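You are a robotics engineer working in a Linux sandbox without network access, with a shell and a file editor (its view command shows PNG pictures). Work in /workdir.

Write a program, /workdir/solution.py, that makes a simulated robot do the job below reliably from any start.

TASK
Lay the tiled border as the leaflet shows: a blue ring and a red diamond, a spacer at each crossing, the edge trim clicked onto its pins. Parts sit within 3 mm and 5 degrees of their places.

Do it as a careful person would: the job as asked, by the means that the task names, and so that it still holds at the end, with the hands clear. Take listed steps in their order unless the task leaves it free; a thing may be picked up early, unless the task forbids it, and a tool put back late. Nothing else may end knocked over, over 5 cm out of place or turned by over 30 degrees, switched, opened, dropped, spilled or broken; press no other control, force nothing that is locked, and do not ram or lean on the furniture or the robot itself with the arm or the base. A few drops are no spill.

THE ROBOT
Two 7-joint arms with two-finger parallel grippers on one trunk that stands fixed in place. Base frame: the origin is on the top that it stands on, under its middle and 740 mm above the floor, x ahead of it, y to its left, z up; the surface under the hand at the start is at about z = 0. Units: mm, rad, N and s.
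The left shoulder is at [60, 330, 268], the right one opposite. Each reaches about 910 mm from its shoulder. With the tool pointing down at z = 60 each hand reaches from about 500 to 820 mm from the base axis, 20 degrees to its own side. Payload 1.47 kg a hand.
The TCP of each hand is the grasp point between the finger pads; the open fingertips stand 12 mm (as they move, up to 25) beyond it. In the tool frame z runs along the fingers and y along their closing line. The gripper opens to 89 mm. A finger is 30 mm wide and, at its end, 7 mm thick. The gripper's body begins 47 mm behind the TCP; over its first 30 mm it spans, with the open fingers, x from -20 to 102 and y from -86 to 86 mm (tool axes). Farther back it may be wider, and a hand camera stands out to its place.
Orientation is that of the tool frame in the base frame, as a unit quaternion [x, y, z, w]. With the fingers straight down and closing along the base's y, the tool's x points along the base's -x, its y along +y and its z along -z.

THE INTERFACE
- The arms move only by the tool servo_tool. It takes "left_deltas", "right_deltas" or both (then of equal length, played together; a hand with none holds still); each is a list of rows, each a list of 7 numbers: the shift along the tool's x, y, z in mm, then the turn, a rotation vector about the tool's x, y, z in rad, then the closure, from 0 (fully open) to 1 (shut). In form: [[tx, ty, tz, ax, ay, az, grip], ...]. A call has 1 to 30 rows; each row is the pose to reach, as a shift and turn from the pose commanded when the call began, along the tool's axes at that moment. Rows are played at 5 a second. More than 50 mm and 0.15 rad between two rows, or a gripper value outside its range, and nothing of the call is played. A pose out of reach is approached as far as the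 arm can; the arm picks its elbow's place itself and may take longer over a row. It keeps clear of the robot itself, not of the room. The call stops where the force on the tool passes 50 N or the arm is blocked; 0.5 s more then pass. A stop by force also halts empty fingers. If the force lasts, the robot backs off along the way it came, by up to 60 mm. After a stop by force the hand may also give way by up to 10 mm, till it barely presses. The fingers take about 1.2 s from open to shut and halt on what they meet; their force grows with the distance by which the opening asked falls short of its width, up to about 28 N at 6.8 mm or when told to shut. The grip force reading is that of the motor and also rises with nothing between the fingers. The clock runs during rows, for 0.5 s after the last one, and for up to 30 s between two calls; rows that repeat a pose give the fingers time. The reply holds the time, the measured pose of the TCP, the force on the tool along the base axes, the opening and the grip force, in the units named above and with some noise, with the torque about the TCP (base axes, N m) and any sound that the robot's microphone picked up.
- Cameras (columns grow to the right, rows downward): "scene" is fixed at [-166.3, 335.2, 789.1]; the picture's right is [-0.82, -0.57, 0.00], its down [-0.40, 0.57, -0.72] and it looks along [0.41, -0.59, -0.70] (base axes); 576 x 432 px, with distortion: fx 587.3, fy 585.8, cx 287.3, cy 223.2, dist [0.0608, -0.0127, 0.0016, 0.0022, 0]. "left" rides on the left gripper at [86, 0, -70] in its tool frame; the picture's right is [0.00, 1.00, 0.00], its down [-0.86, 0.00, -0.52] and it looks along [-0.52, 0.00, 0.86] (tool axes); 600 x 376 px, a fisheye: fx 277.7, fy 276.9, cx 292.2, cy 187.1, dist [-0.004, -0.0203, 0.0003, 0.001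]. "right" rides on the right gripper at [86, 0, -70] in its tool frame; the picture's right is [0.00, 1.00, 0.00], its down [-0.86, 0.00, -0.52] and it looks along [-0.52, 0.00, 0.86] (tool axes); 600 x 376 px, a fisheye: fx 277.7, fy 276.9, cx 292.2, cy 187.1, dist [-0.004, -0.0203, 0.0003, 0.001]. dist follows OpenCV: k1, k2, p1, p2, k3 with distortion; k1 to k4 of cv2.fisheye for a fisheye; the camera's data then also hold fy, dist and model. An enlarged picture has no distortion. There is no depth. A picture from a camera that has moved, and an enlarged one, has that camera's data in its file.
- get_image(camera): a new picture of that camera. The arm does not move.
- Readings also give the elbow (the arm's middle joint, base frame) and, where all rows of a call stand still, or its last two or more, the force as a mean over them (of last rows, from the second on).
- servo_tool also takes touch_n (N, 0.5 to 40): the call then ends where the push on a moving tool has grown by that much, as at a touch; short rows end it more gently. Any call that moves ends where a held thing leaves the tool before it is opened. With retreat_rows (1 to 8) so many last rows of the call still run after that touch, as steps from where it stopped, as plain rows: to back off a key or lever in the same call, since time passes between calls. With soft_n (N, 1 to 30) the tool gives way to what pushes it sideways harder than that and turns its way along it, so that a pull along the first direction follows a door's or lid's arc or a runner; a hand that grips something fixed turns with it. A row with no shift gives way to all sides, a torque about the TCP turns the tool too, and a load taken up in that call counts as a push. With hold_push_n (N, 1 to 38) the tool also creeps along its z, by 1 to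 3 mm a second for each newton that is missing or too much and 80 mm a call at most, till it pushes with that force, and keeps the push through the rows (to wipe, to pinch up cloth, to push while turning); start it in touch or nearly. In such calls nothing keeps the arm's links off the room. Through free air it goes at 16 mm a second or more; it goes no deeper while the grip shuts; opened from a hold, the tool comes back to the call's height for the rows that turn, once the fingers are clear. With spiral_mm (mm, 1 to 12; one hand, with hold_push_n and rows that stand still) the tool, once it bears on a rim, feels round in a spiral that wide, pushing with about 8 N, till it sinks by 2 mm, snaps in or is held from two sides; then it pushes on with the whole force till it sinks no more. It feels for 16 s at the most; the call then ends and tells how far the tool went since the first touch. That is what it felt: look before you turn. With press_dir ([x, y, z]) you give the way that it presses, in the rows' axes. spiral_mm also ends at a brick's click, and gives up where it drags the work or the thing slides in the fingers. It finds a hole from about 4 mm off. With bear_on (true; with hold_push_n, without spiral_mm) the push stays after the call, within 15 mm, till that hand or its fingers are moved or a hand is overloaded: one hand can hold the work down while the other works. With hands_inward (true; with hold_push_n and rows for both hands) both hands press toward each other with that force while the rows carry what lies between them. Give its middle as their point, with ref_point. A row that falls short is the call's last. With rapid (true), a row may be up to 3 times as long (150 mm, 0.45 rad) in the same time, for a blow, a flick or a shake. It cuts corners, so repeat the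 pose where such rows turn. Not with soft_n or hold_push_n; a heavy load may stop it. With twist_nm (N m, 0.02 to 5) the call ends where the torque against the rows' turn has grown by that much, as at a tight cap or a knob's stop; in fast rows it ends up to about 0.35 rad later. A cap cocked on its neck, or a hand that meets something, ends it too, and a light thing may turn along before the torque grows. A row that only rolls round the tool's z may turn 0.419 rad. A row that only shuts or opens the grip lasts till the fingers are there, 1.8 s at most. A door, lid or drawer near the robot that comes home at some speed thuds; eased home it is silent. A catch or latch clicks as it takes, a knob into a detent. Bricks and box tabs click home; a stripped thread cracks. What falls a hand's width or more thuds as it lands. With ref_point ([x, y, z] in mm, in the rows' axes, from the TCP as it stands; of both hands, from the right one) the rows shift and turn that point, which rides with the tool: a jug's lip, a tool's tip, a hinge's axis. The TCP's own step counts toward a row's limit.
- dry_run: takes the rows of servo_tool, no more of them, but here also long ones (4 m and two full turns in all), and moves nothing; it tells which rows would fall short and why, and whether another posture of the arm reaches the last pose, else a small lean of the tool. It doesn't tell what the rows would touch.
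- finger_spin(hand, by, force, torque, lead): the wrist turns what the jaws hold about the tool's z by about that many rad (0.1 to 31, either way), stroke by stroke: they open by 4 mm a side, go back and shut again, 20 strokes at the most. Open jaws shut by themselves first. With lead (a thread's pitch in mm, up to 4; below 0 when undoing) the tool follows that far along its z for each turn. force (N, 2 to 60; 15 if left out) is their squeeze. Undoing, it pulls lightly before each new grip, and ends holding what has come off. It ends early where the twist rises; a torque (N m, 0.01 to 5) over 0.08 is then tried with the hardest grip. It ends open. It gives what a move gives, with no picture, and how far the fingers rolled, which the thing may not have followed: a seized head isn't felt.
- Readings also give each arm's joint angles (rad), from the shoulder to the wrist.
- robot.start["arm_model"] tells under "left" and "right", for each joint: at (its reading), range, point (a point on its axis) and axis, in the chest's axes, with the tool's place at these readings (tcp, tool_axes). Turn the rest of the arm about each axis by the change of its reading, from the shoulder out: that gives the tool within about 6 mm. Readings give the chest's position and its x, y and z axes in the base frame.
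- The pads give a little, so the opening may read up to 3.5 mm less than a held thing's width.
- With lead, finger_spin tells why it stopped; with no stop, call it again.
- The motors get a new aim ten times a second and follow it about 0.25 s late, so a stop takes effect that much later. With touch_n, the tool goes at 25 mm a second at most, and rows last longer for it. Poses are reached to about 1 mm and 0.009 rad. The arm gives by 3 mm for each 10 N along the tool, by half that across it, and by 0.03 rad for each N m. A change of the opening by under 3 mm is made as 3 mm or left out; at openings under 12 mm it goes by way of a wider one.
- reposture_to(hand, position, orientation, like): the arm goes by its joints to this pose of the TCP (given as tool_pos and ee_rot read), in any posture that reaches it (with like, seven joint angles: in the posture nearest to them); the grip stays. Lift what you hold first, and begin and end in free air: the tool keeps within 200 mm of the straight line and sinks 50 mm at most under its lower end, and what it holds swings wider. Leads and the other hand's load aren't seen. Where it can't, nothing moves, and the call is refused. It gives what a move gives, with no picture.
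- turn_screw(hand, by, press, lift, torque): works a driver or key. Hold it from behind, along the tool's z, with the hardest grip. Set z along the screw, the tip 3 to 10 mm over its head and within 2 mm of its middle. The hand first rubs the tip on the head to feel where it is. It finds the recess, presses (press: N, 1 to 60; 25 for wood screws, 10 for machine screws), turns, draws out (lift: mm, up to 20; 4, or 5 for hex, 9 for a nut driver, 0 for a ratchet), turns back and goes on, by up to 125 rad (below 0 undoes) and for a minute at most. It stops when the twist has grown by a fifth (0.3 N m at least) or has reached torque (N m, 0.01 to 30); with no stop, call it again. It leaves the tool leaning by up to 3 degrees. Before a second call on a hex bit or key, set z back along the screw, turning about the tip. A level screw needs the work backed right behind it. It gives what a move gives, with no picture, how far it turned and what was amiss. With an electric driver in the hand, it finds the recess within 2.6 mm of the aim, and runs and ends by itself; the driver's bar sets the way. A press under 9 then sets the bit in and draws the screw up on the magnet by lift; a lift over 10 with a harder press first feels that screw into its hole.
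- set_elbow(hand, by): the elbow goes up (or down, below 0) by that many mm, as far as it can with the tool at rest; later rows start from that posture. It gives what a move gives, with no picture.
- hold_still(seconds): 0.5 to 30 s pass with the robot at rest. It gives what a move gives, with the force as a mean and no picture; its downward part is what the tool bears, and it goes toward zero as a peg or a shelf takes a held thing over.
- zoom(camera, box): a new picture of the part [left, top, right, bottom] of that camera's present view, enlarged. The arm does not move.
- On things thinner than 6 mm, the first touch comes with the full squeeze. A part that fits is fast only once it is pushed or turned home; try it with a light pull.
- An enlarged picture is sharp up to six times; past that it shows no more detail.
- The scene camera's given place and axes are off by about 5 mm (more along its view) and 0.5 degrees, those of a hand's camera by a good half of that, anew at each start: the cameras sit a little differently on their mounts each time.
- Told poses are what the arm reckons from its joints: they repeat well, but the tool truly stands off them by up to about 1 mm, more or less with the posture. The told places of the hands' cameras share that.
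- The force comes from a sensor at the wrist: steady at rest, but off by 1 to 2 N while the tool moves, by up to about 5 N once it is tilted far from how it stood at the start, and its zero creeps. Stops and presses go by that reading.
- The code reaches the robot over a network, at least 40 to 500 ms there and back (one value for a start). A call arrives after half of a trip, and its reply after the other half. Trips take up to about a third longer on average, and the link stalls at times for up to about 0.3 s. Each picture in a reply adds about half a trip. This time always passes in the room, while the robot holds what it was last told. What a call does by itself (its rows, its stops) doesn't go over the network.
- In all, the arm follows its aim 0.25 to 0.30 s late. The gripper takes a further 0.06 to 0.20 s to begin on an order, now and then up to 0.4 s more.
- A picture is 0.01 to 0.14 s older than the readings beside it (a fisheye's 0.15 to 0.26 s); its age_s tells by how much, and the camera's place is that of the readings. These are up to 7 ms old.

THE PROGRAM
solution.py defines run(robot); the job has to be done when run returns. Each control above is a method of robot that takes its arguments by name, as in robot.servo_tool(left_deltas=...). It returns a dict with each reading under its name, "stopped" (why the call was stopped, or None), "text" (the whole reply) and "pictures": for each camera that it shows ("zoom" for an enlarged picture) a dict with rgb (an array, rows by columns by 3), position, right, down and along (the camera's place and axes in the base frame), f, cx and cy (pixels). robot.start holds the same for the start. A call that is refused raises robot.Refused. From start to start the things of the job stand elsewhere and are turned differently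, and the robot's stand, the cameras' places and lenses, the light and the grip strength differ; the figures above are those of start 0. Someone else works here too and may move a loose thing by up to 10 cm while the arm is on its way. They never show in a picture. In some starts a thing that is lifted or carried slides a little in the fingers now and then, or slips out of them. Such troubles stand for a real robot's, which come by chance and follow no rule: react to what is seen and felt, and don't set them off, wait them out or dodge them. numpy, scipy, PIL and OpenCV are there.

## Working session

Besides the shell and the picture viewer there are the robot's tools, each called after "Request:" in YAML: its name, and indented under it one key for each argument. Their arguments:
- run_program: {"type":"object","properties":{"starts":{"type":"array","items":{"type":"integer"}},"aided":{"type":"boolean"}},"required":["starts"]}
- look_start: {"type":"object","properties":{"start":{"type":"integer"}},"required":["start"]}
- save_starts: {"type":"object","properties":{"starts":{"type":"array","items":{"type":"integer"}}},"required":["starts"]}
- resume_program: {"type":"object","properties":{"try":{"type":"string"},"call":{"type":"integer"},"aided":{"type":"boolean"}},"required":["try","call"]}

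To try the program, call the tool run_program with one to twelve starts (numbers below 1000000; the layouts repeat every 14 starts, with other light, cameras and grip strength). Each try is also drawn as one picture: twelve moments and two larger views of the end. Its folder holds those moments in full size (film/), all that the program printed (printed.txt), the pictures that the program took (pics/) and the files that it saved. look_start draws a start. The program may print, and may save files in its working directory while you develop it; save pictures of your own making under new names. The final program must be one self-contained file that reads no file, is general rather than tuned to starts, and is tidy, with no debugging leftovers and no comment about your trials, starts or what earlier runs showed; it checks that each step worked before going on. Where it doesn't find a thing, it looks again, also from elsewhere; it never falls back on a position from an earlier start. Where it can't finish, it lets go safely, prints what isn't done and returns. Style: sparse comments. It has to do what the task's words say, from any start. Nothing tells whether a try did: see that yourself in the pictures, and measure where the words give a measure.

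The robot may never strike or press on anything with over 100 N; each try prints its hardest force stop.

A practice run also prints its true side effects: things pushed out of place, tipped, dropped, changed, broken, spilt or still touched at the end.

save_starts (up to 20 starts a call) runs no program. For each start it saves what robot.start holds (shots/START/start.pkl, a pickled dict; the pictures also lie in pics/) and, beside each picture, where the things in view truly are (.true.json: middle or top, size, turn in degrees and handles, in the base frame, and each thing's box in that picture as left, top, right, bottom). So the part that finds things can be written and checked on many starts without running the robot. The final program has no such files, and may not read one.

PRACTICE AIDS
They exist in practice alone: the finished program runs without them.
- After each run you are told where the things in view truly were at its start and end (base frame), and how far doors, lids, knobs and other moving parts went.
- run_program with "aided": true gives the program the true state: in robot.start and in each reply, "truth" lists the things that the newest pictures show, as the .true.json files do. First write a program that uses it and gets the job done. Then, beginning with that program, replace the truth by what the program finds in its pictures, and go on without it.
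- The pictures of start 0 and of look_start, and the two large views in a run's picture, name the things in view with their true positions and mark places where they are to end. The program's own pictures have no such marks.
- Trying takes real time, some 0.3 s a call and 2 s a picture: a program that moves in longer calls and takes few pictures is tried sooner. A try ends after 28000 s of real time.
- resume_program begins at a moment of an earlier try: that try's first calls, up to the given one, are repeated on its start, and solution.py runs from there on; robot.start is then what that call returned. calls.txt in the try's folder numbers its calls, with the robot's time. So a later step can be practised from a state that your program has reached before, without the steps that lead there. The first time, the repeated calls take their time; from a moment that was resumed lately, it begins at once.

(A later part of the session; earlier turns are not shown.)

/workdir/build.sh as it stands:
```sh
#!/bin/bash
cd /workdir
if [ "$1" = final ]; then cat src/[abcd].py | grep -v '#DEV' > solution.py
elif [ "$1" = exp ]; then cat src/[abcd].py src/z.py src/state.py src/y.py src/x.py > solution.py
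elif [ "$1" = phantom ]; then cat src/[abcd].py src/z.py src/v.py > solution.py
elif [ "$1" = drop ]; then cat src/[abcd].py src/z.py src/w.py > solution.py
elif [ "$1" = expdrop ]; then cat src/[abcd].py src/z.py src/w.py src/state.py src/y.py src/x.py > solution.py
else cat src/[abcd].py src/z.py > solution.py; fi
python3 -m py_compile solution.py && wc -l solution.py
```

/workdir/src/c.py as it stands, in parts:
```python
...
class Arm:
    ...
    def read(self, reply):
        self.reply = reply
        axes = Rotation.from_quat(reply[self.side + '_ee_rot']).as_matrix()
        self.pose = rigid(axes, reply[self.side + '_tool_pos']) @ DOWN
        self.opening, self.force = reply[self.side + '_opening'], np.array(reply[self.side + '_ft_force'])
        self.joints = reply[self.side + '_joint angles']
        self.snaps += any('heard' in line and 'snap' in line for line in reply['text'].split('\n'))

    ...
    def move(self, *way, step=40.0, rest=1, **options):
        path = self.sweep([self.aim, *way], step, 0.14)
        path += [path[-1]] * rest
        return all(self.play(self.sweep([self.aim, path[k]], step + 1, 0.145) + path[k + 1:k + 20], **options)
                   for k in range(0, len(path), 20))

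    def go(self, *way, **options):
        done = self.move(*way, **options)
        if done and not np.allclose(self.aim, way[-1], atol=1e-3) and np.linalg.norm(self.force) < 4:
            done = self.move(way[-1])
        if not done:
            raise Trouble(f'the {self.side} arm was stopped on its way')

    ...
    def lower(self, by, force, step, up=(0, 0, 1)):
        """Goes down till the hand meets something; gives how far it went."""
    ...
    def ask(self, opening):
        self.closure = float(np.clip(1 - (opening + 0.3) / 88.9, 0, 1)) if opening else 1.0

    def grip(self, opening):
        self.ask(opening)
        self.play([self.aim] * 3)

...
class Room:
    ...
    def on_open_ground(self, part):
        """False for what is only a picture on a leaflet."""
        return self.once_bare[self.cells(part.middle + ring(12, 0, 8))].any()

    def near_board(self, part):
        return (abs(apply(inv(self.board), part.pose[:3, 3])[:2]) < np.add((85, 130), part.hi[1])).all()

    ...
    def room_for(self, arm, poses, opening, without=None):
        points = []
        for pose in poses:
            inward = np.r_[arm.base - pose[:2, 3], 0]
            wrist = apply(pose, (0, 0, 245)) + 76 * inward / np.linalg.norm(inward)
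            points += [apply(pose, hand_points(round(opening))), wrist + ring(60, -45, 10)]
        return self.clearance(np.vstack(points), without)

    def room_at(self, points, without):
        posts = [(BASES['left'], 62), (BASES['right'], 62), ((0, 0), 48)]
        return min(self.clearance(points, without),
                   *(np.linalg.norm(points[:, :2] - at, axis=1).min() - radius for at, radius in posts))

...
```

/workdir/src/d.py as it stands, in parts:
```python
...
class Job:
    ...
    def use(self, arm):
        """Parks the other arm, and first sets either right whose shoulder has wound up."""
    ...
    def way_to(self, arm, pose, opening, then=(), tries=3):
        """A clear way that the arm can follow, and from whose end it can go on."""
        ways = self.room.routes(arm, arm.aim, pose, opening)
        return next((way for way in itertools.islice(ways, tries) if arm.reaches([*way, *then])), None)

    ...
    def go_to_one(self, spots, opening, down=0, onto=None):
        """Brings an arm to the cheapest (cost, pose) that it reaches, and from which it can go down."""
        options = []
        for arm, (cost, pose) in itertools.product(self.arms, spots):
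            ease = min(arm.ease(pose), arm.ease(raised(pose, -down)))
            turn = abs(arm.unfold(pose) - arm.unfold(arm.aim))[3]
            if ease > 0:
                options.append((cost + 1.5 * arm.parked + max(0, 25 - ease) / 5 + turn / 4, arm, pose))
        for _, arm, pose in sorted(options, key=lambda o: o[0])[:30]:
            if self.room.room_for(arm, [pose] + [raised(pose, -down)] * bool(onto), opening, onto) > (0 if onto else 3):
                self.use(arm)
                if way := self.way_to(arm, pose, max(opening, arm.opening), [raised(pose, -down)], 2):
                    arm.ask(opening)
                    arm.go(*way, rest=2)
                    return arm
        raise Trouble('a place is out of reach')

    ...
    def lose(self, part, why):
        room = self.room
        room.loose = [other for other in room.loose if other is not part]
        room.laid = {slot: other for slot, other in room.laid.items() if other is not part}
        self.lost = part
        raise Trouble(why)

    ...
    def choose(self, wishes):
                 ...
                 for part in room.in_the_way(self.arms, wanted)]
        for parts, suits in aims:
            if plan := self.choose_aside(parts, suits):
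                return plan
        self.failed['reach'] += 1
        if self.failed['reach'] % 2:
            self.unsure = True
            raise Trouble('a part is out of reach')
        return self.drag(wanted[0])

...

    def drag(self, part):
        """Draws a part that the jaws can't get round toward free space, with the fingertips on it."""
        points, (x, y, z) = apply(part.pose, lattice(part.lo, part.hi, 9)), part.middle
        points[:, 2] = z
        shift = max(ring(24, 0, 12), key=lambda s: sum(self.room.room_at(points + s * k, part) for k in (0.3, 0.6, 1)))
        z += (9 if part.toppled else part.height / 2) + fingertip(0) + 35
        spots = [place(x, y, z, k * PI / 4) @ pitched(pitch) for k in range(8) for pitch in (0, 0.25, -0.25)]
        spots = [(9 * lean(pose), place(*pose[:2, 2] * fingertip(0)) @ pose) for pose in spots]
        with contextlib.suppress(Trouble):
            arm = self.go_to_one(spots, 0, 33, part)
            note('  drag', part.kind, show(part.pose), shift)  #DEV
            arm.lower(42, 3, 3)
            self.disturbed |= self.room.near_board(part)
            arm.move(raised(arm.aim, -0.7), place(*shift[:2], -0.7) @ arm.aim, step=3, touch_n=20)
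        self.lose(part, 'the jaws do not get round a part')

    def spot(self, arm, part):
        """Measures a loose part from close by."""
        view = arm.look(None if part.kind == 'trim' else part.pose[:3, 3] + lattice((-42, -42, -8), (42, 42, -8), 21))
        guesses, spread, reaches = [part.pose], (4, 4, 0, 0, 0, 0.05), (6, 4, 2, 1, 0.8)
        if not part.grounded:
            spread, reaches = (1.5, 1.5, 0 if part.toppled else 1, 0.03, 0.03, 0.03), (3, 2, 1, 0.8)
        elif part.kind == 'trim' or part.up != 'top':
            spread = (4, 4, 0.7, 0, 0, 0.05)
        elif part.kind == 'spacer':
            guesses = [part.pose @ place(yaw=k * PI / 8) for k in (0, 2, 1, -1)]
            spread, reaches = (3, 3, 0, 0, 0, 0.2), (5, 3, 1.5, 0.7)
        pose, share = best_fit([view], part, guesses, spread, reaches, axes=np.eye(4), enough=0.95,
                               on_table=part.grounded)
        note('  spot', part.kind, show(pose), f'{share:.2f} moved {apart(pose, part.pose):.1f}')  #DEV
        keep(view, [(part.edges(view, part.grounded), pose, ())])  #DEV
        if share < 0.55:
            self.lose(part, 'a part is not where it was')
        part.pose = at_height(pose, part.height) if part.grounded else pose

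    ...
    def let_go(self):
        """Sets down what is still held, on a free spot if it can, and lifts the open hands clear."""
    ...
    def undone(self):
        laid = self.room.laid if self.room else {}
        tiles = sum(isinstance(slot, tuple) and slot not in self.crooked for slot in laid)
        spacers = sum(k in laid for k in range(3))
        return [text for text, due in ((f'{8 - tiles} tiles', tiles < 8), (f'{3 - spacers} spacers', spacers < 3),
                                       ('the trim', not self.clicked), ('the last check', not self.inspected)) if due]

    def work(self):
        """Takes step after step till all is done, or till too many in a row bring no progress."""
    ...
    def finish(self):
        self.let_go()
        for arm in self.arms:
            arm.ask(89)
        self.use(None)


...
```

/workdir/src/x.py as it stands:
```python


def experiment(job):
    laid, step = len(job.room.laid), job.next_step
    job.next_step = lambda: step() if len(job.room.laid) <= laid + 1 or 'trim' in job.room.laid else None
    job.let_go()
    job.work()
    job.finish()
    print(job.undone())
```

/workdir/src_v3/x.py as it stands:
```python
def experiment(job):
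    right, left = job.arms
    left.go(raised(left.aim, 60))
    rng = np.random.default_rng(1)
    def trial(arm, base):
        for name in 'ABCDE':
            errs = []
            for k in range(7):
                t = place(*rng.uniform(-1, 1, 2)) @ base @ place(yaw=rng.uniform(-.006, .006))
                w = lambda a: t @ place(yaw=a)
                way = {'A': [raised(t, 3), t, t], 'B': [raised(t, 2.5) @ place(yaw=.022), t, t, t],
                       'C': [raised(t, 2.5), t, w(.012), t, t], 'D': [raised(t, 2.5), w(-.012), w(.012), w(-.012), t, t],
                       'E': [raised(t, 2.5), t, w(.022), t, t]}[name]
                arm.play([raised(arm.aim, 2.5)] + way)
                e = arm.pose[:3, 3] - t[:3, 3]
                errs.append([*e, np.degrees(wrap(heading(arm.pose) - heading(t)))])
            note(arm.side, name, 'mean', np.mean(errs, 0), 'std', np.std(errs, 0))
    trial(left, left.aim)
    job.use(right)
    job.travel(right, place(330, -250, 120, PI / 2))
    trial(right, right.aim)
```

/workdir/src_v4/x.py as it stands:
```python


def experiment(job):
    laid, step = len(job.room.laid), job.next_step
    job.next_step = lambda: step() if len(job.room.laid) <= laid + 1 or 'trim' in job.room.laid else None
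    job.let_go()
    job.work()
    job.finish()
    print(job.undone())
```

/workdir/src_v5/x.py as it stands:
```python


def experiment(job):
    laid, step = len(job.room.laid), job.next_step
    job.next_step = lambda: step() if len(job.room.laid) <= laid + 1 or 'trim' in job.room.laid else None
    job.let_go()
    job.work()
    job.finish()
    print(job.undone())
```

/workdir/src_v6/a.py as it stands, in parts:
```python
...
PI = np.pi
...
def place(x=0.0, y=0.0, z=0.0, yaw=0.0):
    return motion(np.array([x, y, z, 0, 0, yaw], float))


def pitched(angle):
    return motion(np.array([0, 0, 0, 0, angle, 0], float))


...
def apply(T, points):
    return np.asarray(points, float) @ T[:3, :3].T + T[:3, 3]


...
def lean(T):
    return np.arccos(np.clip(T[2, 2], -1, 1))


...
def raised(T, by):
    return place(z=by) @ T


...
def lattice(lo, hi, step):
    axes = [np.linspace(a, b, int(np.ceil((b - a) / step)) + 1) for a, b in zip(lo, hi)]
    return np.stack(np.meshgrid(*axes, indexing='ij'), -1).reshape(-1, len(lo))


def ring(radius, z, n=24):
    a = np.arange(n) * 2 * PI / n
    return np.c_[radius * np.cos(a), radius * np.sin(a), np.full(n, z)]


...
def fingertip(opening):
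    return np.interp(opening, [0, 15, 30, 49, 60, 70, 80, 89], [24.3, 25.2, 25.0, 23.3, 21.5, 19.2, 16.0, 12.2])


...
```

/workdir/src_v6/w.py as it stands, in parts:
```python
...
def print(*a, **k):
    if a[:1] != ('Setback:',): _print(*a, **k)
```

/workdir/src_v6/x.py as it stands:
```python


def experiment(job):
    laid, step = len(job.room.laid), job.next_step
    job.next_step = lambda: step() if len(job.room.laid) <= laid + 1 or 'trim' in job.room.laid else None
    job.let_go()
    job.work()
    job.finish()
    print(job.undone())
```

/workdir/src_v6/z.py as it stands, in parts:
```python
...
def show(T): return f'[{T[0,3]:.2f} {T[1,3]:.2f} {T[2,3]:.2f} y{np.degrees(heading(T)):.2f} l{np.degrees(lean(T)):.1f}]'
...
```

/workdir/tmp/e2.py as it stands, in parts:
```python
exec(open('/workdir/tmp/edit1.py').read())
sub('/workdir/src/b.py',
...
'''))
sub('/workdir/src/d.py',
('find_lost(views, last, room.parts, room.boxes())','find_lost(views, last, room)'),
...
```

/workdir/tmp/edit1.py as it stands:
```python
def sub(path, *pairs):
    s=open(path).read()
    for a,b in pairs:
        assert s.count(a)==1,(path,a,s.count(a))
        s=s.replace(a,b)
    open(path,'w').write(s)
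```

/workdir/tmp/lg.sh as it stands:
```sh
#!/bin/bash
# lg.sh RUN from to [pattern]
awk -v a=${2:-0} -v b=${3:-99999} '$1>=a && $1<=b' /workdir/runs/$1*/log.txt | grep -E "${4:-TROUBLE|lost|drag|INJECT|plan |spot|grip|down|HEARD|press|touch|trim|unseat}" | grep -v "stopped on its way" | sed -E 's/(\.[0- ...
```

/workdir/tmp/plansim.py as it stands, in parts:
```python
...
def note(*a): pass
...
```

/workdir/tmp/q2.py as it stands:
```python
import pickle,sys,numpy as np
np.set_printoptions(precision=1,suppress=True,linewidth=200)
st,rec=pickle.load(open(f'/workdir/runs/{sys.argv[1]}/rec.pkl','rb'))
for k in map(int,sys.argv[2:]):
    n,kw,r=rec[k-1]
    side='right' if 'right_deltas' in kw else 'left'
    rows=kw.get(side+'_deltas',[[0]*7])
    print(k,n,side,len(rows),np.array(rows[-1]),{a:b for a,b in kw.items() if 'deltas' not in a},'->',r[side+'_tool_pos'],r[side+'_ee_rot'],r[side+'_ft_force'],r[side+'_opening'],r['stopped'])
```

```bash
cd /workdir && cp -r src src_v7 && cat > tmp/e3.py <<'EOF'
exec(open('/workdir/tmp/edit1.py').read())
s=open('/workdir/src/d.py').read()
a=s.index('    def drag(self, part):'); b=s.index('    def spot(self, arm, part):')
s=s[:a]+'''    def draw_clear(self, part):
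        """Shifts a part that has no proper grip toward free space."""
        points = apply(part.pose, lattice(part.lo, part.hi, 9))
        points[:, 2] = part.middle[2]
        shift = max(ring(24, 0, 12), key=lambda s: sum(self.room.room_at(points + s * k, part) for k in (0.3, 0.6, 1)))
        self.disturbed |= self.room.near_board(part)
        note('  drag', part.kind, show(part.pose), shift)  #DEV
        for way in (self.pinch, self.drag)[part.kind != 'spacer' or self.failed['reach'] % 6 == 0:]:
            with contextlib.suppress(Trouble):
                way(part, place(*shift))
                break
        self.lose(part, 'a part could not be gripped properly')

    def pinch(self, spacer, shift):
        middle = raised(place(*spacer.middle), fingertip(38) + 32)
        spots = [(abs(x) / 4, middle @ place(yaw=k * PI / 8) @ place(x)) for k in range(16) for x in (0, 6, -6, 11, -11)]
        arm = self.go_to_one(spots, 38, 35, spacer)
        arm.lower(35, 3, 3)
        arm.grip(0)
        note('  pinch', show(arm.pose), arm.opening)  #DEV
        if arm.move(raised(arm.aim, 12), shift @ raised(arm.aim, 12), step=4, touch_n=15):
            arm.lower(13, 3, 3)

    def drag(self, part, shift):
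        """Draws a part along under the fingertips."""
        top = raised(place(*part.middle), (9 if part.toppled else part.height / 2) + fingertip(0) + 35)
        spots = [top @ place(yaw=k * PI / 4) @ pitched(pitch) for k in range(8) for pitch in (0, 0.25, -0.25)]
        spots = [(9 * lean(pose), place(*pose[:2, 2] * fingertip(0)) @ pose) for pose in spots]
        arm = self.go_to_one(spots, 0, 33, part)
        arm.lower(42, 3, 3)
        arm.move(shift @ raised(arm.aim, -0.7), step=2, hold_push_n=4)
        note('  dragged', show(arm.pose), arm.force)  #DEV

'''+s[b:]
open('/workdir/src/d.py','w').write(s)
sub('/workdir/src/d.py',('return self.drag(wanted[0])','return self.draw_clear(wanted[0])'),
('''        for _, arm, pose in sorted(options, key=lambda o: o[0])[:30]:
            if self.room.room_for(arm, [pose] + [raised(pose, -down)] * bool(onto), opening, onto) > (0 if onto else 3):
                self.use(arm)
                if way := self.way_to(arm, pose, max(opening, arm.opening), [raised(pose, -down)], 2):
                    arm.ask(opening)
                    arm.go(*way, rest=2)
                    return arm
''','''        clear = ((arm, pose) for _, arm, pose in sorted(options, key=lambda o: o[0])
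                 if self.room.room_for(arm, [pose, raised(pose, -down * bool(onto))], opening, onto) > 3 * (not onto))
        for arm, pose in itertools.islice(clear, 30):
            self.use(arm)
            if way := self.way_to(arm, pose, max(opening, arm.opening), [raised(pose, -down)], 2):
                arm.ask(opening)
                arm.go(*way, rest=2)
                return arm
'''))
open('/workdir/src/x.py','w').write('''

def experiment(job):
    laid, step = len(job.room.laid), job.next_step
    part = [p for p in job.room.loose if not p.ready][0]
    job.failed['reach'] = MODE
    first = [lambda: job.draw_clear(part)]
    job.next_step = lambda: first.pop() if first else step() if job.lost or any(not p.ready for p in job.room.loose) else None
    job.let_go()
    job.work()
    job.finish()
    print(job.undone())
MODE = 2
''')
EOF
python3 tmp/e3.py && python3 tmp/state.py 048_start94 611 036_start50 577 037_start56 499 037_start57 436 036_start51 508 2>&1 | tail; ./build.sh exp
```

```text
048_start94 611 t 984.6 laid 8 loose ['spacer', 'spacer', 'spacer', 'trim'] carrying None lost None
036_start50 577 t 782.8 laid 9 loose ['spacer', 'spacer', 'trim'] carrying None lost None
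037_start56 499 t 888.9 laid 8 loose ['spacer', 'spacer', 'spacer', 'trim'] carrying None lost None
037_start57 436 t 758.0 laid 8 loose ['spacer', 'spacer', 'spacer', 'trim'] carrying None lost None
036_start51 508 t 803.5 laid 8 loose ['spacer', 'spacer', 'trim'] carrying None lost None
2100 solution.py
```

Request:
resume_program:
  try: "048_start94"
  call: 611

```text
start 94: the program ran to its end; ended at 1090 s after 49 calls; force stops 0; side effects: none; picture: runs/049_start94/film.png
truly, at the start (base frame, mm): blue cement tile middle [375.0, -52.0, 8.0], turned 2.0 degrees; blue cement tile middle [201.0, -517.0, 8.0], turned -61.0 degrees; blue cement tile middle [293.0, 92.0, 8.0], turned 80.0 degrees; blue cement tile middle [186.0, -441.0, 8.0], turned 176.0 degrees; red cement tile middle [396.0, -471.0, 8.0], turned 92.0 degrees; red cement tile middle [307.0, -12.0, 8.0], turned -174.0 degrees; red cement tile middle [299.0, -456.0, 8.0], turned 7.0 degrees; red cement tile middle [413.0, 47.0, 8.0], turned -79.0 degrees; green cross spacer middle [105.0, -121.0, 13.0], turned -59.0 degrees; green cross spacer middle [136.0, -17.0, 13.0], turned -113.0 degrees; green cross spacer middle [223.0, 14.0, 13.0], turned -59.0 degrees; front edge trim middle [157.0, -267.0, 8.0], turned -89.0 degrees; leaflet middle [545.0, -223.0, 133.0], turned -92.0 degrees; red handwheel middle [360.0, 230.0, 11.0], turned -90.0 degrees; chrome cover dome middle [275.0, 190.0, 12.0], turned -90.0 degrees; brass bonnet middle [190.0, 205.0, 29.0], turned -90.0 degrees
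truly, at the end (base frame, mm): blue cement tile middle [332.0, -150.0, 20.0], turned -180.0 degrees; blue cement tile middle [332.0, -203.0, 20.0], turned 90.0 degrees; blue cement tile middle [279.0, -150.0, 20.0], turned -90.0 degrees; blue cement tile middle [279.0, -203.0, 20.0], turned 0.0 degrees; red cement tile middle [279.0, -256.0, 20.0], turned -90.0 degrees; red cement tile middle [332.0, -310.0, 20.0], turned 90.0 degrees; red cement tile middle [332.0, -256.0, 20.0], turned 180.0 degrees; red cement tile middle [279.0, -310.0, 20.0], turned 0.0 degrees; green cross spacer middle [334.0, -422.0, 13.0], turned -15.0 degrees; green cross spacer middle [136.0, -17.0, 13.0], turned -113.0 degrees; green cross spacer middle [223.0, 14.0, 13.0], turned -59.0 degrees; front edge trim middle [157.0, -267.0, 8.0], turned -89.0 degrees; red handwheel middle [360.0, 230.0, 11.0], turned -90.0 degrees; chrome cover dome middle [275.0, 190.0, 12.0], turned -90.0 degrees; blue index button middle [270.0, 275.0, 7.0], turned -90.0 degrees; brass bonnet middle [190.0, 205.0, 29.0], turned -90.0 degrees
Setback: a part could not be gripped properly
['3 spacers', 'the trim', 'the last check']
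```

```bash
cd /workdir && tmp/lg.sh 049_start94 0 9999 "TROUBLE|lost|drag|pinch|plan |spot|stock|grip"; python3 - <<'EOF'
import re
s=open('/workdir/src/x.py').read()
print(s[-60:])
EOF
```

```text
 0 drag spacer [324.5 -383.3 3.5 y-114.7 l108.8] [ -0. -24. 0.]
 7 pinch [334.8 -377.1 29.6 y90.0 l0.3] 26.8
 9 TROUBLE a part could not be gripped properly 
 17 lost spacer top 128 [323.7 -408.1 4.4 y-115.2 l107.1] 1.0
 19 plan right spacer [323.7 -408.1 3.9 y-115.2 l107.1] pick [331.3 -403.7 29.5 y29.8 l20.1] -> None [327.7 -408.3 31.7 y154.8 l21.2]
 24 spot spacer [324.6 -407.8 3.9 y-114.8 l104.7] 1.0 moved 1.0
 28 grip 17.2 28.1
 46 lost spacer top 192 [333.8 -422.0 25.6 y-14.4 l1.0] 1.0
ob.work()
    job.finish()
    print(job.undone())
MODE = 2
```

Request:
resume_program:
  try: "037_start57"
  call: 436

```text
start 57: the program ran to its end; ended at 847 s after 44 calls; force stops 0; side effects: none; picture: runs/050_start57/film.png
truly, at the start (base frame, mm): blue cement tile middle [373.0, -44.0, 8.0], turned 1.0 degrees; blue cement tile middle [370.0, -543.0, 8.0], turned -89.0 degrees; blue cement tile middle [288.0, 73.0, 8.0], turned 82.0 degrees; blue cement tile middle [219.0, -443.0, 8.0], turned -177.0 degrees; red cement tile middle [373.0, -466.0, 8.0], turned 86.0 degrees; red cement tile middle [266.0, -6.0, 8.0], turned 176.0 degrees; red cement tile middle [294.0, -430.0, 8.0], turned 1.0 degrees; red cement tile middle [385.0, 53.0, 8.0], turned -94.0 degrees; green cross spacer middle [202.0, -70.0, 13.0], turned -54.0 degrees; green cross spacer middle [107.0, -22.0, 13.0], turned -75.0 degrees; green cross spacer middle [143.0, 91.0, 13.0], turned -64.0 degrees; front edge trim middle [196.0, -228.0, 8.0], turned -90.0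 degrees; leaflet middle [533.0, -273.0, 133.0], turned -91.0 degrees; chrome cover dome middle [275.0, 190.0, 12.0], turned -90.0 degrees; red handwheel middle [360.0, 230.0, 11.0], turned -90.0 degrees; brass bonnet middle [190.0, 205.0, 29.0], turned -90.0 degrees
truly, at the end (base frame, mm): blue cement tile middle [279.0, -203.0, 20.0], turned 0.0 degrees; blue cement tile middle [332.0, -203.0, 20.0], turned 90.0 degrees; blue cement tile middle [332.0, -150.0, 20.0], turned 180.0 degrees; blue cement tile middle [279.0, -150.0, 20.0], turned -90.0 degrees; red cement tile middle [278.0, -256.0, 20.0], turned -90.0 degrees; red cement tile middle [332.0, -310.0, 20.0], turned 90.0 degrees; red cement tile middle [278.0, -310.0, 20.0], turned -1.0 degrees; red cement tile middle [332.0, -256.0, 20.0], turned -180.0 degrees; green cross spacer middle [202.0, -70.0, 13.0], turned -54.0 degrees; green cross spacer middle [335.0, -491.0, 13.0], turned -48.0 degrees; green cross spacer middle [143.0, 91.0, 13.0], turned -64.0 degrees; front edge trim middle [196.0, -228.0, 8.0], turned -90.0 degrees; red handwheel middle [360.0, 230.0, 11.0], turned -90.0 degrees; chrome cover dome middle [275.0, 190.0, 12.0], turned -90.0 degrees; brass bonnet middle [190.0, 205.0, 29.0], turned -90.0 degrees; leaflet middle [564.0, 475.0, 133.0], turned -90.0 degrees
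Setback: a part could not be gripped properly
['3 spacers', 'the trim', 'the last check']
```

```bash
cd /workdir && ls runs | tail -3 && tmp/lg.sh 050_start57 0 9999 "TROUBLE|lost|drag|pinch|plan |spot|stock|grip"; sed -i 's/^MODE = 2/MODE = 6/' src/x.py && ./build.sh exp
```

```text
048_start95
049_start94
050_start57
 0 drag spacer [304.0 -297.0 34.3 y-88.4 l80.4] [24. 0. 0.]
 7 pinch [304.2 -285.0 56.9 y-112.1 l0.2] 17.9
 9 TROUBLE a part could not be gripped properly 
 17 lost spacer top 128 [322.4 -303.2 32.1 y-71.5 l109.5] 0.9
 22 plan right spacer [322.4 -303.2 31.3 y-71.5 l109.5] pick [325.0 -295.0 57.5 y72.5 l20.1] -> None [328.4 -505.8 31.5 y-71.5 l23.5]
 25 spot spacer [322.2 -303.3 31.3 y-71.4 l106.5] 0.9 moved 0.3
 29 grip 17.6 27.8
 42 lost spacer top 128 [334.1 -490.9 25.3 y42.3 l0.9] 0.9
2100 solution.py
```

Request:
resume_program:
  try: "048_start94"
  call: 611

```text
start 94: the program ran to its end; ended at 1147 s after 79 calls; force stops 0; side effects: none; picture: runs/051_start94/film.png
truly, at the start (base frame, mm): blue cement tile middle [375.0, -52.0, 8.0], turned 2.0 degrees; blue cement tile middle [201.0, -517.0, 8.0], turned -61.0 degrees; blue cement tile middle [293.0, 92.0, 8.0], turned 80.0 degrees; blue cement tile middle [186.0, -441.0, 8.0], turned 176.0 degrees; red cement tile middle [396.0, -471.0, 8.0], turned 92.0 degrees; red cement tile middle [307.0, -12.0, 8.0], turned -174.0 degrees; red cement tile middle [299.0, -456.0, 8.0], turned 7.0 degrees; red cement tile middle [413.0, 47.0, 8.0], turned -79.0 degrees; green cross spacer middle [105.0, -121.0, 13.0], turned -59.0 degrees; green cross spacer middle [136.0, -17.0, 13.0], turned -113.0 degrees; green cross spacer middle [223.0, 14.0, 13.0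], turned -59.0 degrees; front edge trim middle [157.0, -267.0, 8.0], turned -89.0 degrees; leaflet middle [545.0, -223.0, 133.0], turned -92.0 degrees; red handwheel middle [360.0, 230.0, 11.0], turned -90.0 degrees; chrome cover dome middle [275.0, 190.0, 12.0], turned -90.0 degrees; brass bonnet middle [190.0, 205.0, 29.0], turned -90.0 degrees
truly, at the end (base frame, mm): blue cement tile middle [332.0, -150.0, 20.0], turned -180.0 degrees; blue cement tile middle [332.0, -203.0, 20.0], turned 90.0 degrees; blue cement tile middle [279.0, -150.0, 20.0], turned -90.0 degrees; blue cement tile middle [279.0, -203.0, 20.0], turned 0.0 degrees; red cement tile middle [279.0, -256.0, 20.0], turned -90.0 degrees; red cement tile middle [332.0, -310.0, 20.0], turned 90.0 degrees; red cement tile middle [332.0, -256.0, 20.0], turned 180.0 degrees; red cement tile middle [279.0, -310.0, 20.0], turned 0.0 degrees; green cross spacer middle [278.0, -494.0, 13.0], turned 106.0 degrees; green cross spacer middle [136.0, -17.0, 13.0], turned -113.0 degrees; green cross spacer middle [223.0, 14.0, 13.0], turned -59.0 degrees; front edge trim middle [157.0, -267.0, 8.0], turned -89.0 degrees; red handwheel middle [360.0, 230.0, 11.0], turned -90.0 degrees; chrome cover dome middle [275.0, 190.0, 12.0], turned -90.0 degrees; blue index button middle [270.0, 275.0, 7.0], turned -90.0 degrees; brass bonnet middle [190.0, 205.0, 29.0], turned -90.0 degrees
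Setback: a part could not be gripped properly
Setback: a part is out of reach
Setback: a part could not be gripped properly
['3 spacers', 'the trim', 'the last check']
```

```bash
cd /workdir && tmp/lg.sh 051_start94 0 9999 "TROUBLE|lost|drag|pinch|plan |spot|stock|grip|cut"; python3 tmp/q2.py 051_start94 5 6 7 8
```

```text
 0 drag spacer [324.5 -383.3 3.5 y-114.7 l108.8] [ -0. -24. 0.]
 7 cut right [334.9 -401.0 30.7 y134.7 l0.3] aim [335.0 -401.4 41.6 y135.0 l0.0] [0.2, -0.7, 0.5] 
 7 dragged [334.9 -401.0 30.7 y134.7 l0.3] [ 0.2 -0.7 0.5]
 7 TROUBLE a part could not be gripped properly 
 15 lost spacer top 128 [323.1 -382.1 5.5 y-104.1 l105.0] 1.0
 15 TROUBLE a part is out of reach 
 35 stock s(323,-382) s(136,-17) s(224,13) t(157,-267)
 35 drag spacer [323.1 -382.1 4.5 y-104.1 l105.0] [ -0. -24. 0.]
 42 pinch [334.2 -376.1 29.4 y90.1 l0.2] 26.8
 44 TROUBLE a part could not be gripped properly 
 52 lost spacer top 128 [322.5 -406.4 4.4 y-104.2 l106.7] 1.0
 54 plan right spacer [322.5 -406.4 4.0 y-104.2 l106.7] pick [330.1 -401.9 29.5 y30.6 l20.1] -> None [267.3 -504.5 31.7 y-81.2 l20.8]
 59 spot spacer [323.3 -406.4 4.0 y-104.0 l103.6] 0.9 moved 0.8
 63 grip 17.2 27.7
 76 lost spacer top 128 [278.7 -494.6 25.7 y15.6 l1.1] 1.0
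5 servo_tool right 13 [-222.6 -115.1  204.1    0.     0.    -0.8    1. ] {} -> [334.8, -376.7, 76.5] [0.923, -0.385, -0.002, -0.001] [0.1, -0.6, 0.4] 0.0 None
6 servo_tool right 15 [ 0.  0. 42.  0.  0.  0.  1.] {'touch_n': 3} -> [335.9, -377.1, 42.3] [0.923, -0.385, -0.001, 0.0] [0.6, -1.3, 1.9] 0.0 stopped in row 14 (right hand): the force on the tool changed by as much as was asked; the commanded pose now lies on the row's line, as far along as the tool got
7 servo_tool right 14 [17.  17.   0.7  0.   0.   0.   1. ] {'hold_push_n': 4} -> [334.9, -401.0, 30.7] [0.923, -0.385, -0.002, -0.001] [0.2, -0.7, 0.5] 0.0 None
8 servo_tool right 3 [0.  0.  0.  0.  0.  0.  0.9] {} -> [335.1, -400.9, 30.0] [0.923, -0.385, -0.002, -0.001] [0.0, -0.9, 0.1] 8.1 None
```

```bash
cd /workdir && cat > tmp/e4.py <<'EOF'
exec(open('/workdir/tmp/edit1.py').read())
sub('/workdir/src/d.py',
('''        for way in (self.pinch, self.drag)[part.kind != 'spacer' or self.failed['reach'] % 6 == 0:]:
''','''        for way in [self.pinch, self.drag] if part.kind == 'spacer' and self.failed['reach'] % 6 else [self.drag]:
'''),
('''        spots = [(abs(x) / 4, middle @ place(yaw=k * PI / 8) @ place(x)) for k in range(16) for x in (0, 6, -6, 11, -11)]
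''','''        spots = [(abs(x) / 4, middle @ place(yaw=k * PI / 8) @ place(x))
                 for k in range(16) for x in (0, 6, -6, 11, -11)]
'''),
('''        arm.move(shift @ raised(arm.aim, -0.7), step=2, hold_push_n=4)
        note('  dragged', show(arm.pose), arm.force)  #DEV
''','''        arm.move(raised(arm.aim, -0.7), shift @ raised(arm.aim, -0.7), step=3, touch_n=20)
'''))
EOF
python3 tmp/e4.py && ./build.sh final && awk 'length>120' solution.py; grep -n -E "note\(|keep\(|show\(|brief\(|DEV|traceback|open\(|pickle" solution.py; python3 -m pyflakes solution.py 2>&1 | head; python3 - <<'EOF'
import ast,re,collections
s=open('/workdir/solution.py').read(); t=ast.parse(s)
names=[n.name for n in ast.walk(t) if isinstance(n,(ast.FunctionDef,ast.ClassDef))]
names+=[x.id for n in t.body if isinstance(n,ast.Assign) for tg in n.targets for x in ast.walk(tg) if isinstance(x,ast.Name)]
print('unused:',[n for n in names if len(re.findall(r'\b'+n+r'\b',s))<2])
EOF
sed -n 1,14p solution.py; grep -n "#" solution.py | grep -v "# -----" ; cp solution.py tmp/final_v8.py; rm -rf src_v8; cp -r src src_v8; ./build.sh drop
```

```text
1989 solution.py
python3.13: No module named pyflakes
unused: ['run']
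"""Lays the tiled border: eight tiles, three spacers and the edge trim (mm, rad, N)."""
import collections
import contextlib
import functools
import itertools

import cv2
import numpy as np
from scipy.spatial.transform import Rotation

PI = np.pi
BED, RAIL, FACE = 12.0, 20.0, 28.0
CROSSINGS = (-53.0, 0.0, 53.0)
CAMERA_AT = np.array([86.0, 0.0, -70.0])
208:# A row of a model: point, direction along the edge, direction across it, layer, sign of the
209:# layer's change across it (0: either), weight.
2093 solution.py
```

Request:
run_program:
  starts: [94,98,99,101]

```text
start 94: the program ran to its end; ended at 549 s after 316 calls; force stops 0; side effects: none; picture: runs/052_start94/film.png
truly, at the start (base frame, mm): blue cement tile middle [375.0, -52.0, 8.0], turned 2.0 degrees; blue cement tile middle [201.0, -517.0, 8.0], turned -61.0 degrees; blue cement tile middle [293.0, 92.0, 8.0], turned 80.0 degrees; blue cement tile middle [186.0, -441.0, 8.0], turned 176.0 degrees; red cement tile middle [396.0, -471.0, 8.0], turned 92.0 degrees; red cement tile middle [307.0, -12.0, 8.0], turned -174.0 degrees; red cement tile middle [299.0, -456.0, 8.0], turned 7.0 degrees; red cement tile middle [413.0, 47.0, 8.0], turned -79.0 degrees; green cross spacer middle [105.0, -121.0, 13.0], turned -59.0 degrees; green cross spacer middle [136.0, -17.0, 13.0], turned -113.0 degrees; green cross spacer middle [223.0, 14.0, 13.0], turned -59.0 degrees; front edge trim middle [157.0, -267.0, 8.0], turned -89.0 degrees; leaflet middle [545.0, -223.0, 133.0], turned -92.0 degrees; red handwheel middle [360.0, 230.0, 11.0], turned -90.0 degrees; chrome cover dome middle [275.0, 190.0, 12.0], turned -90.0 degrees; brass bonnet middle [190.0, 205.0, 29.0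], turned -90.0 degrees
truly, at the end (base frame, mm): blue cement tile middle [331.0, -28.0, 8.0], turned -128.0 degrees; blue cement tile middle [201.0, -517.0, 8.0], turned -61.0 degrees; blue cement tile middle [291.0, 93.0, 8.0], turned 78.0 degrees; blue cement tile middle [186.0, -441.0, 8.0], turned 176.0 degrees; red cement tile middle [392.0, -386.0, 15.0], turned 71.0 degrees; red cement tile middle [330.0, -532.0, 8.0], turned 90.0 degrees; red cement tile middle [330.0, -412.0, 8.0], turned 85.0 degrees; red cement tile middle [343.0, 155.0, 8.0], turned 126.0 degrees; green cross spacer middle [105.0, -121.0, 13.0], turned -59.0 degrees; green cross spacer middle [136.0, -17.0, 13.0], turned -113.0 degrees; green cross spacer middle [223.0, 14.0, 13.0], turned -59.0 degrees; front edge trim middle [157.0, -267.0, 8.0], turned -89.0 degrees; red handwheel middle [360.0, 230.0, 11.0], turned -90.0 degrees; chrome cover dome middle [275.0, 190.0, 12.0], turned -90.0 degrees; blue index button middle [270.0, 275.0, 7.0], turned -90.0 degrees; brass bonnet middle [190.0, 205.0, 29.0], turned -90.0 degrees
Not done: 8 tiles, 3 spacers, the trim, the last check

start 98: the program ran to its end; ended at 2072 s after 1246 calls; force stops 0; side effects: none; picture: runs/052_start98/film.png
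truly, at the start (base frame, mm): blue cement tile middle [381.0, -54.0, 8.0], turned -10.0 degrees; blue cement tile middle [215.0, -500.0, 8.0], turned -68.0 degrees; blue cement tile middle [271.0, 63.0, 8.0], turned 74.0 degrees; blue cement tile middle [194.0, -414.0, 8.0], turned -179.0 degrees; red cement tile middle [402.0, -422.0, 8.0], turned 85.0 degrees; red cement tile middle [289.0, -38.0, 8.0], turned 157.0 degrees; red cement tile middle [285.0, -420.0, 8.0], turned -2.0 degrees; red cement tile middle [383.0, 71.0, 8.0], turned -107.0 degrees; green cross spacer middle [143.0, -113.0, 13.0], turned -90.0 degrees; green cross spacer middle [117.0, -57.0, 13.0], turned -96.0 degrees; green cross spacer middle [215.0, -47.0, 13.0], turned -63.0 degrees; front edge trim middle [189.0, -198.0, 8.0], turned -94.0 degrees; leaflet middle [562.0, -228.0, 133.0], turned -92.0 degrees; red handwheel middle [360.0, 230.0, 11.0], turned -90.0 degrees; chrome cover dome middle [275.0, 190.0, 12.0], turned -90.0 degrees; brass bonnet middle [190.0, 205.0, 29.0], turned -90.0 degrees
truly, at the end (base frame, mm): blue cement tile middle [278.0, -150.0, 20.0], turned -90.0 degrees; blue cement tile middle [331.0, -203.0, 20.0], turned 90.0 degrees; blue cement tile middle [332.0, -150.0, 20.0], turned 180.0 degrees; blue cement tile middle [278.0, -203.0, 20.0], turned 0.0 degrees; red cement tile middle [278.0, -257.0, 20.0], turned -90.0 degrees; red cement tile middle [278.0, -310.0, 20.0], turned 0.0 degrees; red cement tile middle [332.0, -257.0, 20.0], turned 180.0 degrees; red cement tile middle [332.0, -310.0, 20.0], turned 90.0 degrees; green cross spacer middle [305.0, -230.0, 32.0], turned -90.0 degrees; green cross spacer middle [305.0, -283.0, 32.0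], turned 180.0 degrees; green cross spacer middle [305.0, -176.0, 32.0], turned 0.0 degrees; front edge trim middle [246.0, -230.0, 20.0], turned 90.0 degrees; red handwheel middle [360.0, 230.0, 11.0], turned -90.0 degrees; chrome cover dome middle [275.0, 190.0, 12.0], turned -90.0 degrees; brass bonnet middle [190.0, 205.0, 29.0], turned -90.0 degrees; leaflet middle [564.0, 475.0, 133.0], turned -90.0 degrees
The border is laid.

start 99: the program ran to its end; ended at 1424 s after 877 calls; force stops 0; side effects: none; picture: runs/052_start99/film.png
truly, at the start (base frame, mm): blue cement tile middle [373.0, -44.0, 8.0], turned 1.0 degrees; blue cement tile middle [370.0, -543.0, 8.0], turned -89.0 degrees; blue cement tile middle [288.0, 73.0, 8.0], turned 82.0 degrees; blue cement tile middle [219.0, -443.0, 8.0], turned -177.0 degrees; red cement tile middle [373.0, -466.0, 8.0], turned 86.0 degrees; red cement tile middle [266.0, -6.0, 8.0], turned 176.0 degrees; red cement tile middle [294.0, -430.0, 8.0], turned 1.0 degrees; red cement tile middle [385.0, 53.0, 8.0], turned -94.0 degrees; green cross spacer middle [202.0, -70.0, 13.0], turned -54.0 degrees; green cross spacer middle [107.0, -22.0, 13.0], turned -75.0 degrees; green cross spacer middle [143.0, 91.0, 13.0], turned -64.0 degrees; front edge trim middle [196.0, -228.0, 8.0], turned -90.0 degrees; leaflet middle [533.0, -273.0, 133.0], turned -91.0 degrees; red handwheel middle [360.0, 230.0, 11.0], turned -90.0 degrees; chrome cover dome middle [275.0, 190.0, 12.0], turned -90.0 degrees
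truly, at the end (base frame, mm): blue cement tile middle [332.0, -204.0, 20.0], turned 90.0 degrees; blue cement tile middle [332.0, -150.0, 20.0], turned 180.0 degrees; blue cement tile middle [278.0, -204.0, 20.0], turned 0.0 degrees; blue cement tile middle [280.0, -150.0, 20.0], turned -90.0 degrees; red cement tile middle [332.0, -310.0, 20.0], turned 90.0 degrees; red cement tile middle [332.0, -257.0, 20.0], turned 180.0 degrees; red cement tile middle [279.0, -257.0, 20.0], turned -90.0 degrees; red cement tile middle [279.0, -310.0, 20.0], turned 0.0 degrees; green cross spacer middle [306.0, -177.0, 32.0], turned -90.0 degrees; green cross spacer middle [306.0, -230.0, 32.0], turned -90.0 degrees; green cross spacer middle [306.0, -283.0, 32.0], turned -90.0 degrees; front edge trim middle [246.0, -230.0, 20.0], turned -90.0 degrees; red handwheel middle [360.0, 230.0, 11.0], turned -90.0 degrees; chrome cover dome middle [275.0, 190.0, 12.0], turned -90.0 degrees; brass bonnet middle [190.0, 205.0, 29.0], turned -90.0 degrees; leaflet middle [564.0, 475.0, 133.0], turned -90.0 degrees
The border is laid.

start 101: the program ran to its end; ended at 1968 s after 1160 calls; force stops 0; side effects: none; picture: runs/052_start101/film.png
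truly, at the start (base frame, mm): blue cement tile middle [390.0, -40.0, 8.0], turned 3.0 degrees; blue cement tile middle [305.0, -509.0, 8.0], turned -86.0 degrees; blue cement tile middle [314.0, 79.0, 8.0], turned 104.0 degrees; blue cement tile middle [219.0, -467.0, 8.0], turned -179.0 degrees; red cement tile middle [379.0, -453.0, 8.0], turned 73.0 degrees; red cement tile middle [283.0, -1.0, 8.0], turned 176.0 degrees; red cement tile middle [292.0, -410.0, 8.0], turned -7.0 degrees; red cement tile middle [447.0, 53.0, 8.0], turned -59.0 degrees; green cross spacer middle [227.0, -61.0, 13.0], turned -90.0 degrees; green cross spacer middle [159.0, 33.0, 13.0], turned -106.0 degrees; green cross spacer middle [75.0, -66.0, 13.0], turned -75.0 degrees; front edge trim middle [169.0, -177.0, 8.0], turned -86.0 degrees; leaflet middle [531.0, -225.0, 133.0], turned -90.0 degrees; red handwheel middle [360.0, 230.0, 11.0], turned -90.0 degrees; chrome cover dome middle [275.0, 190.0, 12.0], turned -90.0 degrees; brass bonnet middle [190.0, 205.0, 29.0], turned -90.0 degrees
truly, at the end (base frame, mm): blue cement tile middle [332.0, -150.0, 20.0], turned -180.0 degrees; blue cement tile middle [279.0, -203.0, 20.0], turned 0.0 degrees; blue cement tile middle [279.0, -150.0, 20.0], turned -90.0 degrees; blue cement tile middle [332.0, -203.0, 20.0], turned 90.0 degrees; red cement tile middle [279.0, -310.0, 20.0], turned -1.0 degrees; red cement tile middle [332.0, -257.0, 20.0], turned -180.0 degrees; red cement tile middle [332.0, -310.0, 20.0], turned 90.0 degrees; red cement tile middle [279.0, -257.0, 20.0], turned -90.0 degrees; green cross spacer middle [305.0, -230.0, 32.0], turned 91.0 degrees; green cross spacer middle [306.0, -177.0, 32.0],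 turned -90.0 degrees; green cross spacer middle [306.0, -284.0, 32.0], turned -90.0 degrees; front edge trim middle [246.0, -230.0, 20.0], turned 90.0 degrees; chrome cover dome middle [275.0, 190.0, 12.0], turned -90.0 degrees
The border is laid.
```

```bash
cd /workdir && tmp/lg.sh 052_start94 0 9999 "TROUBLE|lost|drag|INJECT|plan |spot|stock|grip|Error" | head -60
```

```text
 31 stock r(307,-12) r(300,-456) r(413,48) b(376,-52) r(397,-472) b(202,-518) b(187,-443) b(294,93) s(105,-123) s(137,-17) s(224,13) t(157,-268)
 33 plan right red [306.6 -12.2 16.0 y-173.8 l0.0] pick [306.6 -12.2 33.1 y-173.8 l0.0] -> (0, 0) [332.3 -310.3 28.0 y90.1 l0.0]
 36 spot red [306.1 -13.0 16.0 y-173.6 l0.0] 0.9 moved 1.0
 40 grip 50.1 27.6
 42 INJECT red [332.3 -310.3 51.0 y90.1 l0.0]
 52 lost red top 72 [332.4 -304.4 33.3 y115.5 l11.5] 1.0
 54 plan right red [332.4 -304.4 33.3 y115.5 l11.5] pick [329.9 -302.1 50.1 y115.5 l11.5] -> None [330.0 -530.4 16.0 y92.6 l0.0]
 57 spot red [332.0 -304.3 33.0 y115.4 l11.2] 1.0 moved 0.5
 61 grip 50.1 27.7
 63 INJECT red [330.0 -530.4 50.5 y93.8 l0.0]
 73 lost red top 69 [330.3 -532.5 16.2 y89.9 l0.6] 0.9
 82 plan right red [299.5 -456.4 16.0 y7.0 l0.0] pick [299.5 -456.4 33.1 y7.0 l0.0] -> (0, 0) [332.3 -310.3 28.0 y90.1 l0.0]
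 86 spot red [299.1 -455.8 16.0 y7.0 l0.0] 1.0 moved 0.7
 90 grip 50.1 27.2
 92 INJECT red [331.4 -351.6 51.0 y67.4 l0.0]
102 lost red top 68 [327.0 -387.4 22.4 y62.3 l12.8] 1.0
104 plan right red [327.0 -387.4 22.4 y62.3 l12.8] pick [327.1 -391.2 39.1 y62.3 l12.8] -> None [330.0 -412.3 16.0 y85.2 l0.0]
108 spot red [326.6 -387.2 22.4 y62.2 l11.9] 0.9 moved 0.4
112 grip 50.1 26.9
120 plan right red [412.9 47.5 16.0 y-79.4 l0.0] pick [412.9 47.5 33.1 y-79.4 l0.0] -> (0, 0) [332.3 -310.3 28.0 y90.1 l0.0]
124 spot red [412.7 46.5 16.0 y-79.1 l0.0] 1.0 moved 1.0
128 grip 50.1 27.0
137 lost red top 32 [342.5 154.7 15.8 y125.8 l0.2] 1.0
139 plan right blue [375.7 -51.5 16.0 y1.6 l0.0] pick [375.7 -51.5 33.1 y1.6 l0.0] -> (0, 3) [331.9 -150.5 28.0 y-179.8 l0.0]
143 spot blue [375.3 -52.2 16.0 y1.7 l0.0] 1.0 moved 0.9
147 grip 50.1 27.2
149 INJECT blue [345.3 -126.4 51.0 y-132.5 l0.0]
159 lost blue top 22 [343.2 -126.3 35.8 y-129.8 l0.4] 0.9
161 plan right blue [343.2 -126.3 35.8 y-129.8 l0.4] pick [343.2 -126.4 53.0 y-129.8 l0.4] -> None [330.0 -28.5 16.0 y-129.8 l0.0]
164 spot blue [343.0 -126.8 35.3 y-129.8 l0.3] 1.0 moved 0.5
168 grip 50.1 27.6
169 INJECT blue [343.0 -126.8 43.2 y-129.8 l0.3]
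179 lost blue top 22 [343.5 -126.8 35.8 y-129.5 l0.5] 0.9
181 plan right blue [343.5 -126.8 35.8 y-129.5 l0.5] pick [343.6 -127.0 53.0 y-39.5 l0.5] -> None [390.0 -58.1 16.0 y-106.6 l0.0]
184 spot blue [343.9 -126.9 35.3 y-129.4 l0.2] 0.9 moved 0.4
188 grip 50.1 27.0
189 INJECT blue [343.9 -126.9 51.0 y-129.4 l0.2]
199 lost blue top 19 [340.5 -132.1 35.8 y-128.4 l0.7] 0.9
201 plan right blue [340.5 -132.1 35.8 y-128.4 l0.7] pick [340.4 -132.3 52.9 y-128.4 l0.7] -> None [330.0 -28.5 16.0 y-128.4 l0.0]
204 spot blue [340.3 -132.5 35.8 y-128.4 l0.3] 1.0 moved 0.4
208 grip 50.1 26.6
223 plan right red [397.2 -471.9 16.0 y91.6 l0.0] pick [397.2 -471.9 33.1 y91.6 l0.0] -> (0, 0) [332.3 -310.3 28.0 y90.1 l0.0]
226 spot red [396.0 -471.8 16.0 y91.6 l0.0] 0.9 moved 1.2
230 grip 50.1 27.6
242 lost red top 72 [389.6 -381.2 23.8 y73.8 l19.8] 1.0
242 TROUBLE a part is out of reach 
262 stock r(390,-381) r(332,-413) b(332,-27) b(292,93) b(187,-443) r(343,156) r(331,-533) b(202,-519) s(106,-122) s(137,-17) s(223,14) t(157,-268)
262 drag red [389.6 -381.2 23.8 y73.8 l19.8] [ 12. -20.7 0. ]
268 TROUBLE a part could not be gripped properly 
277 lost red top 72 [391.6 -384.3 23.1 y70.9 l15.1] 1.0
277 TROUBLE a part is out of reach 
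298 stock r(392,-384) b(331,-28) r(331,-533) r(331,-412) b(202,-518) b(187,-443) b(291,92) r(344,155) s(106,-122) s(136,-17) s(223,13) t(157,-267)
298 drag red [391.6 -384.3 23.1 y70.9 l15.1] [ 12. -20.7 0. ]
304 TROUBLE a part could not be gripped properly 
313 lost red top 72 [394.3 -386.8 22.7 y70.7 l16.9] 1.0
313 TROUBLE a part is out of reach 
```

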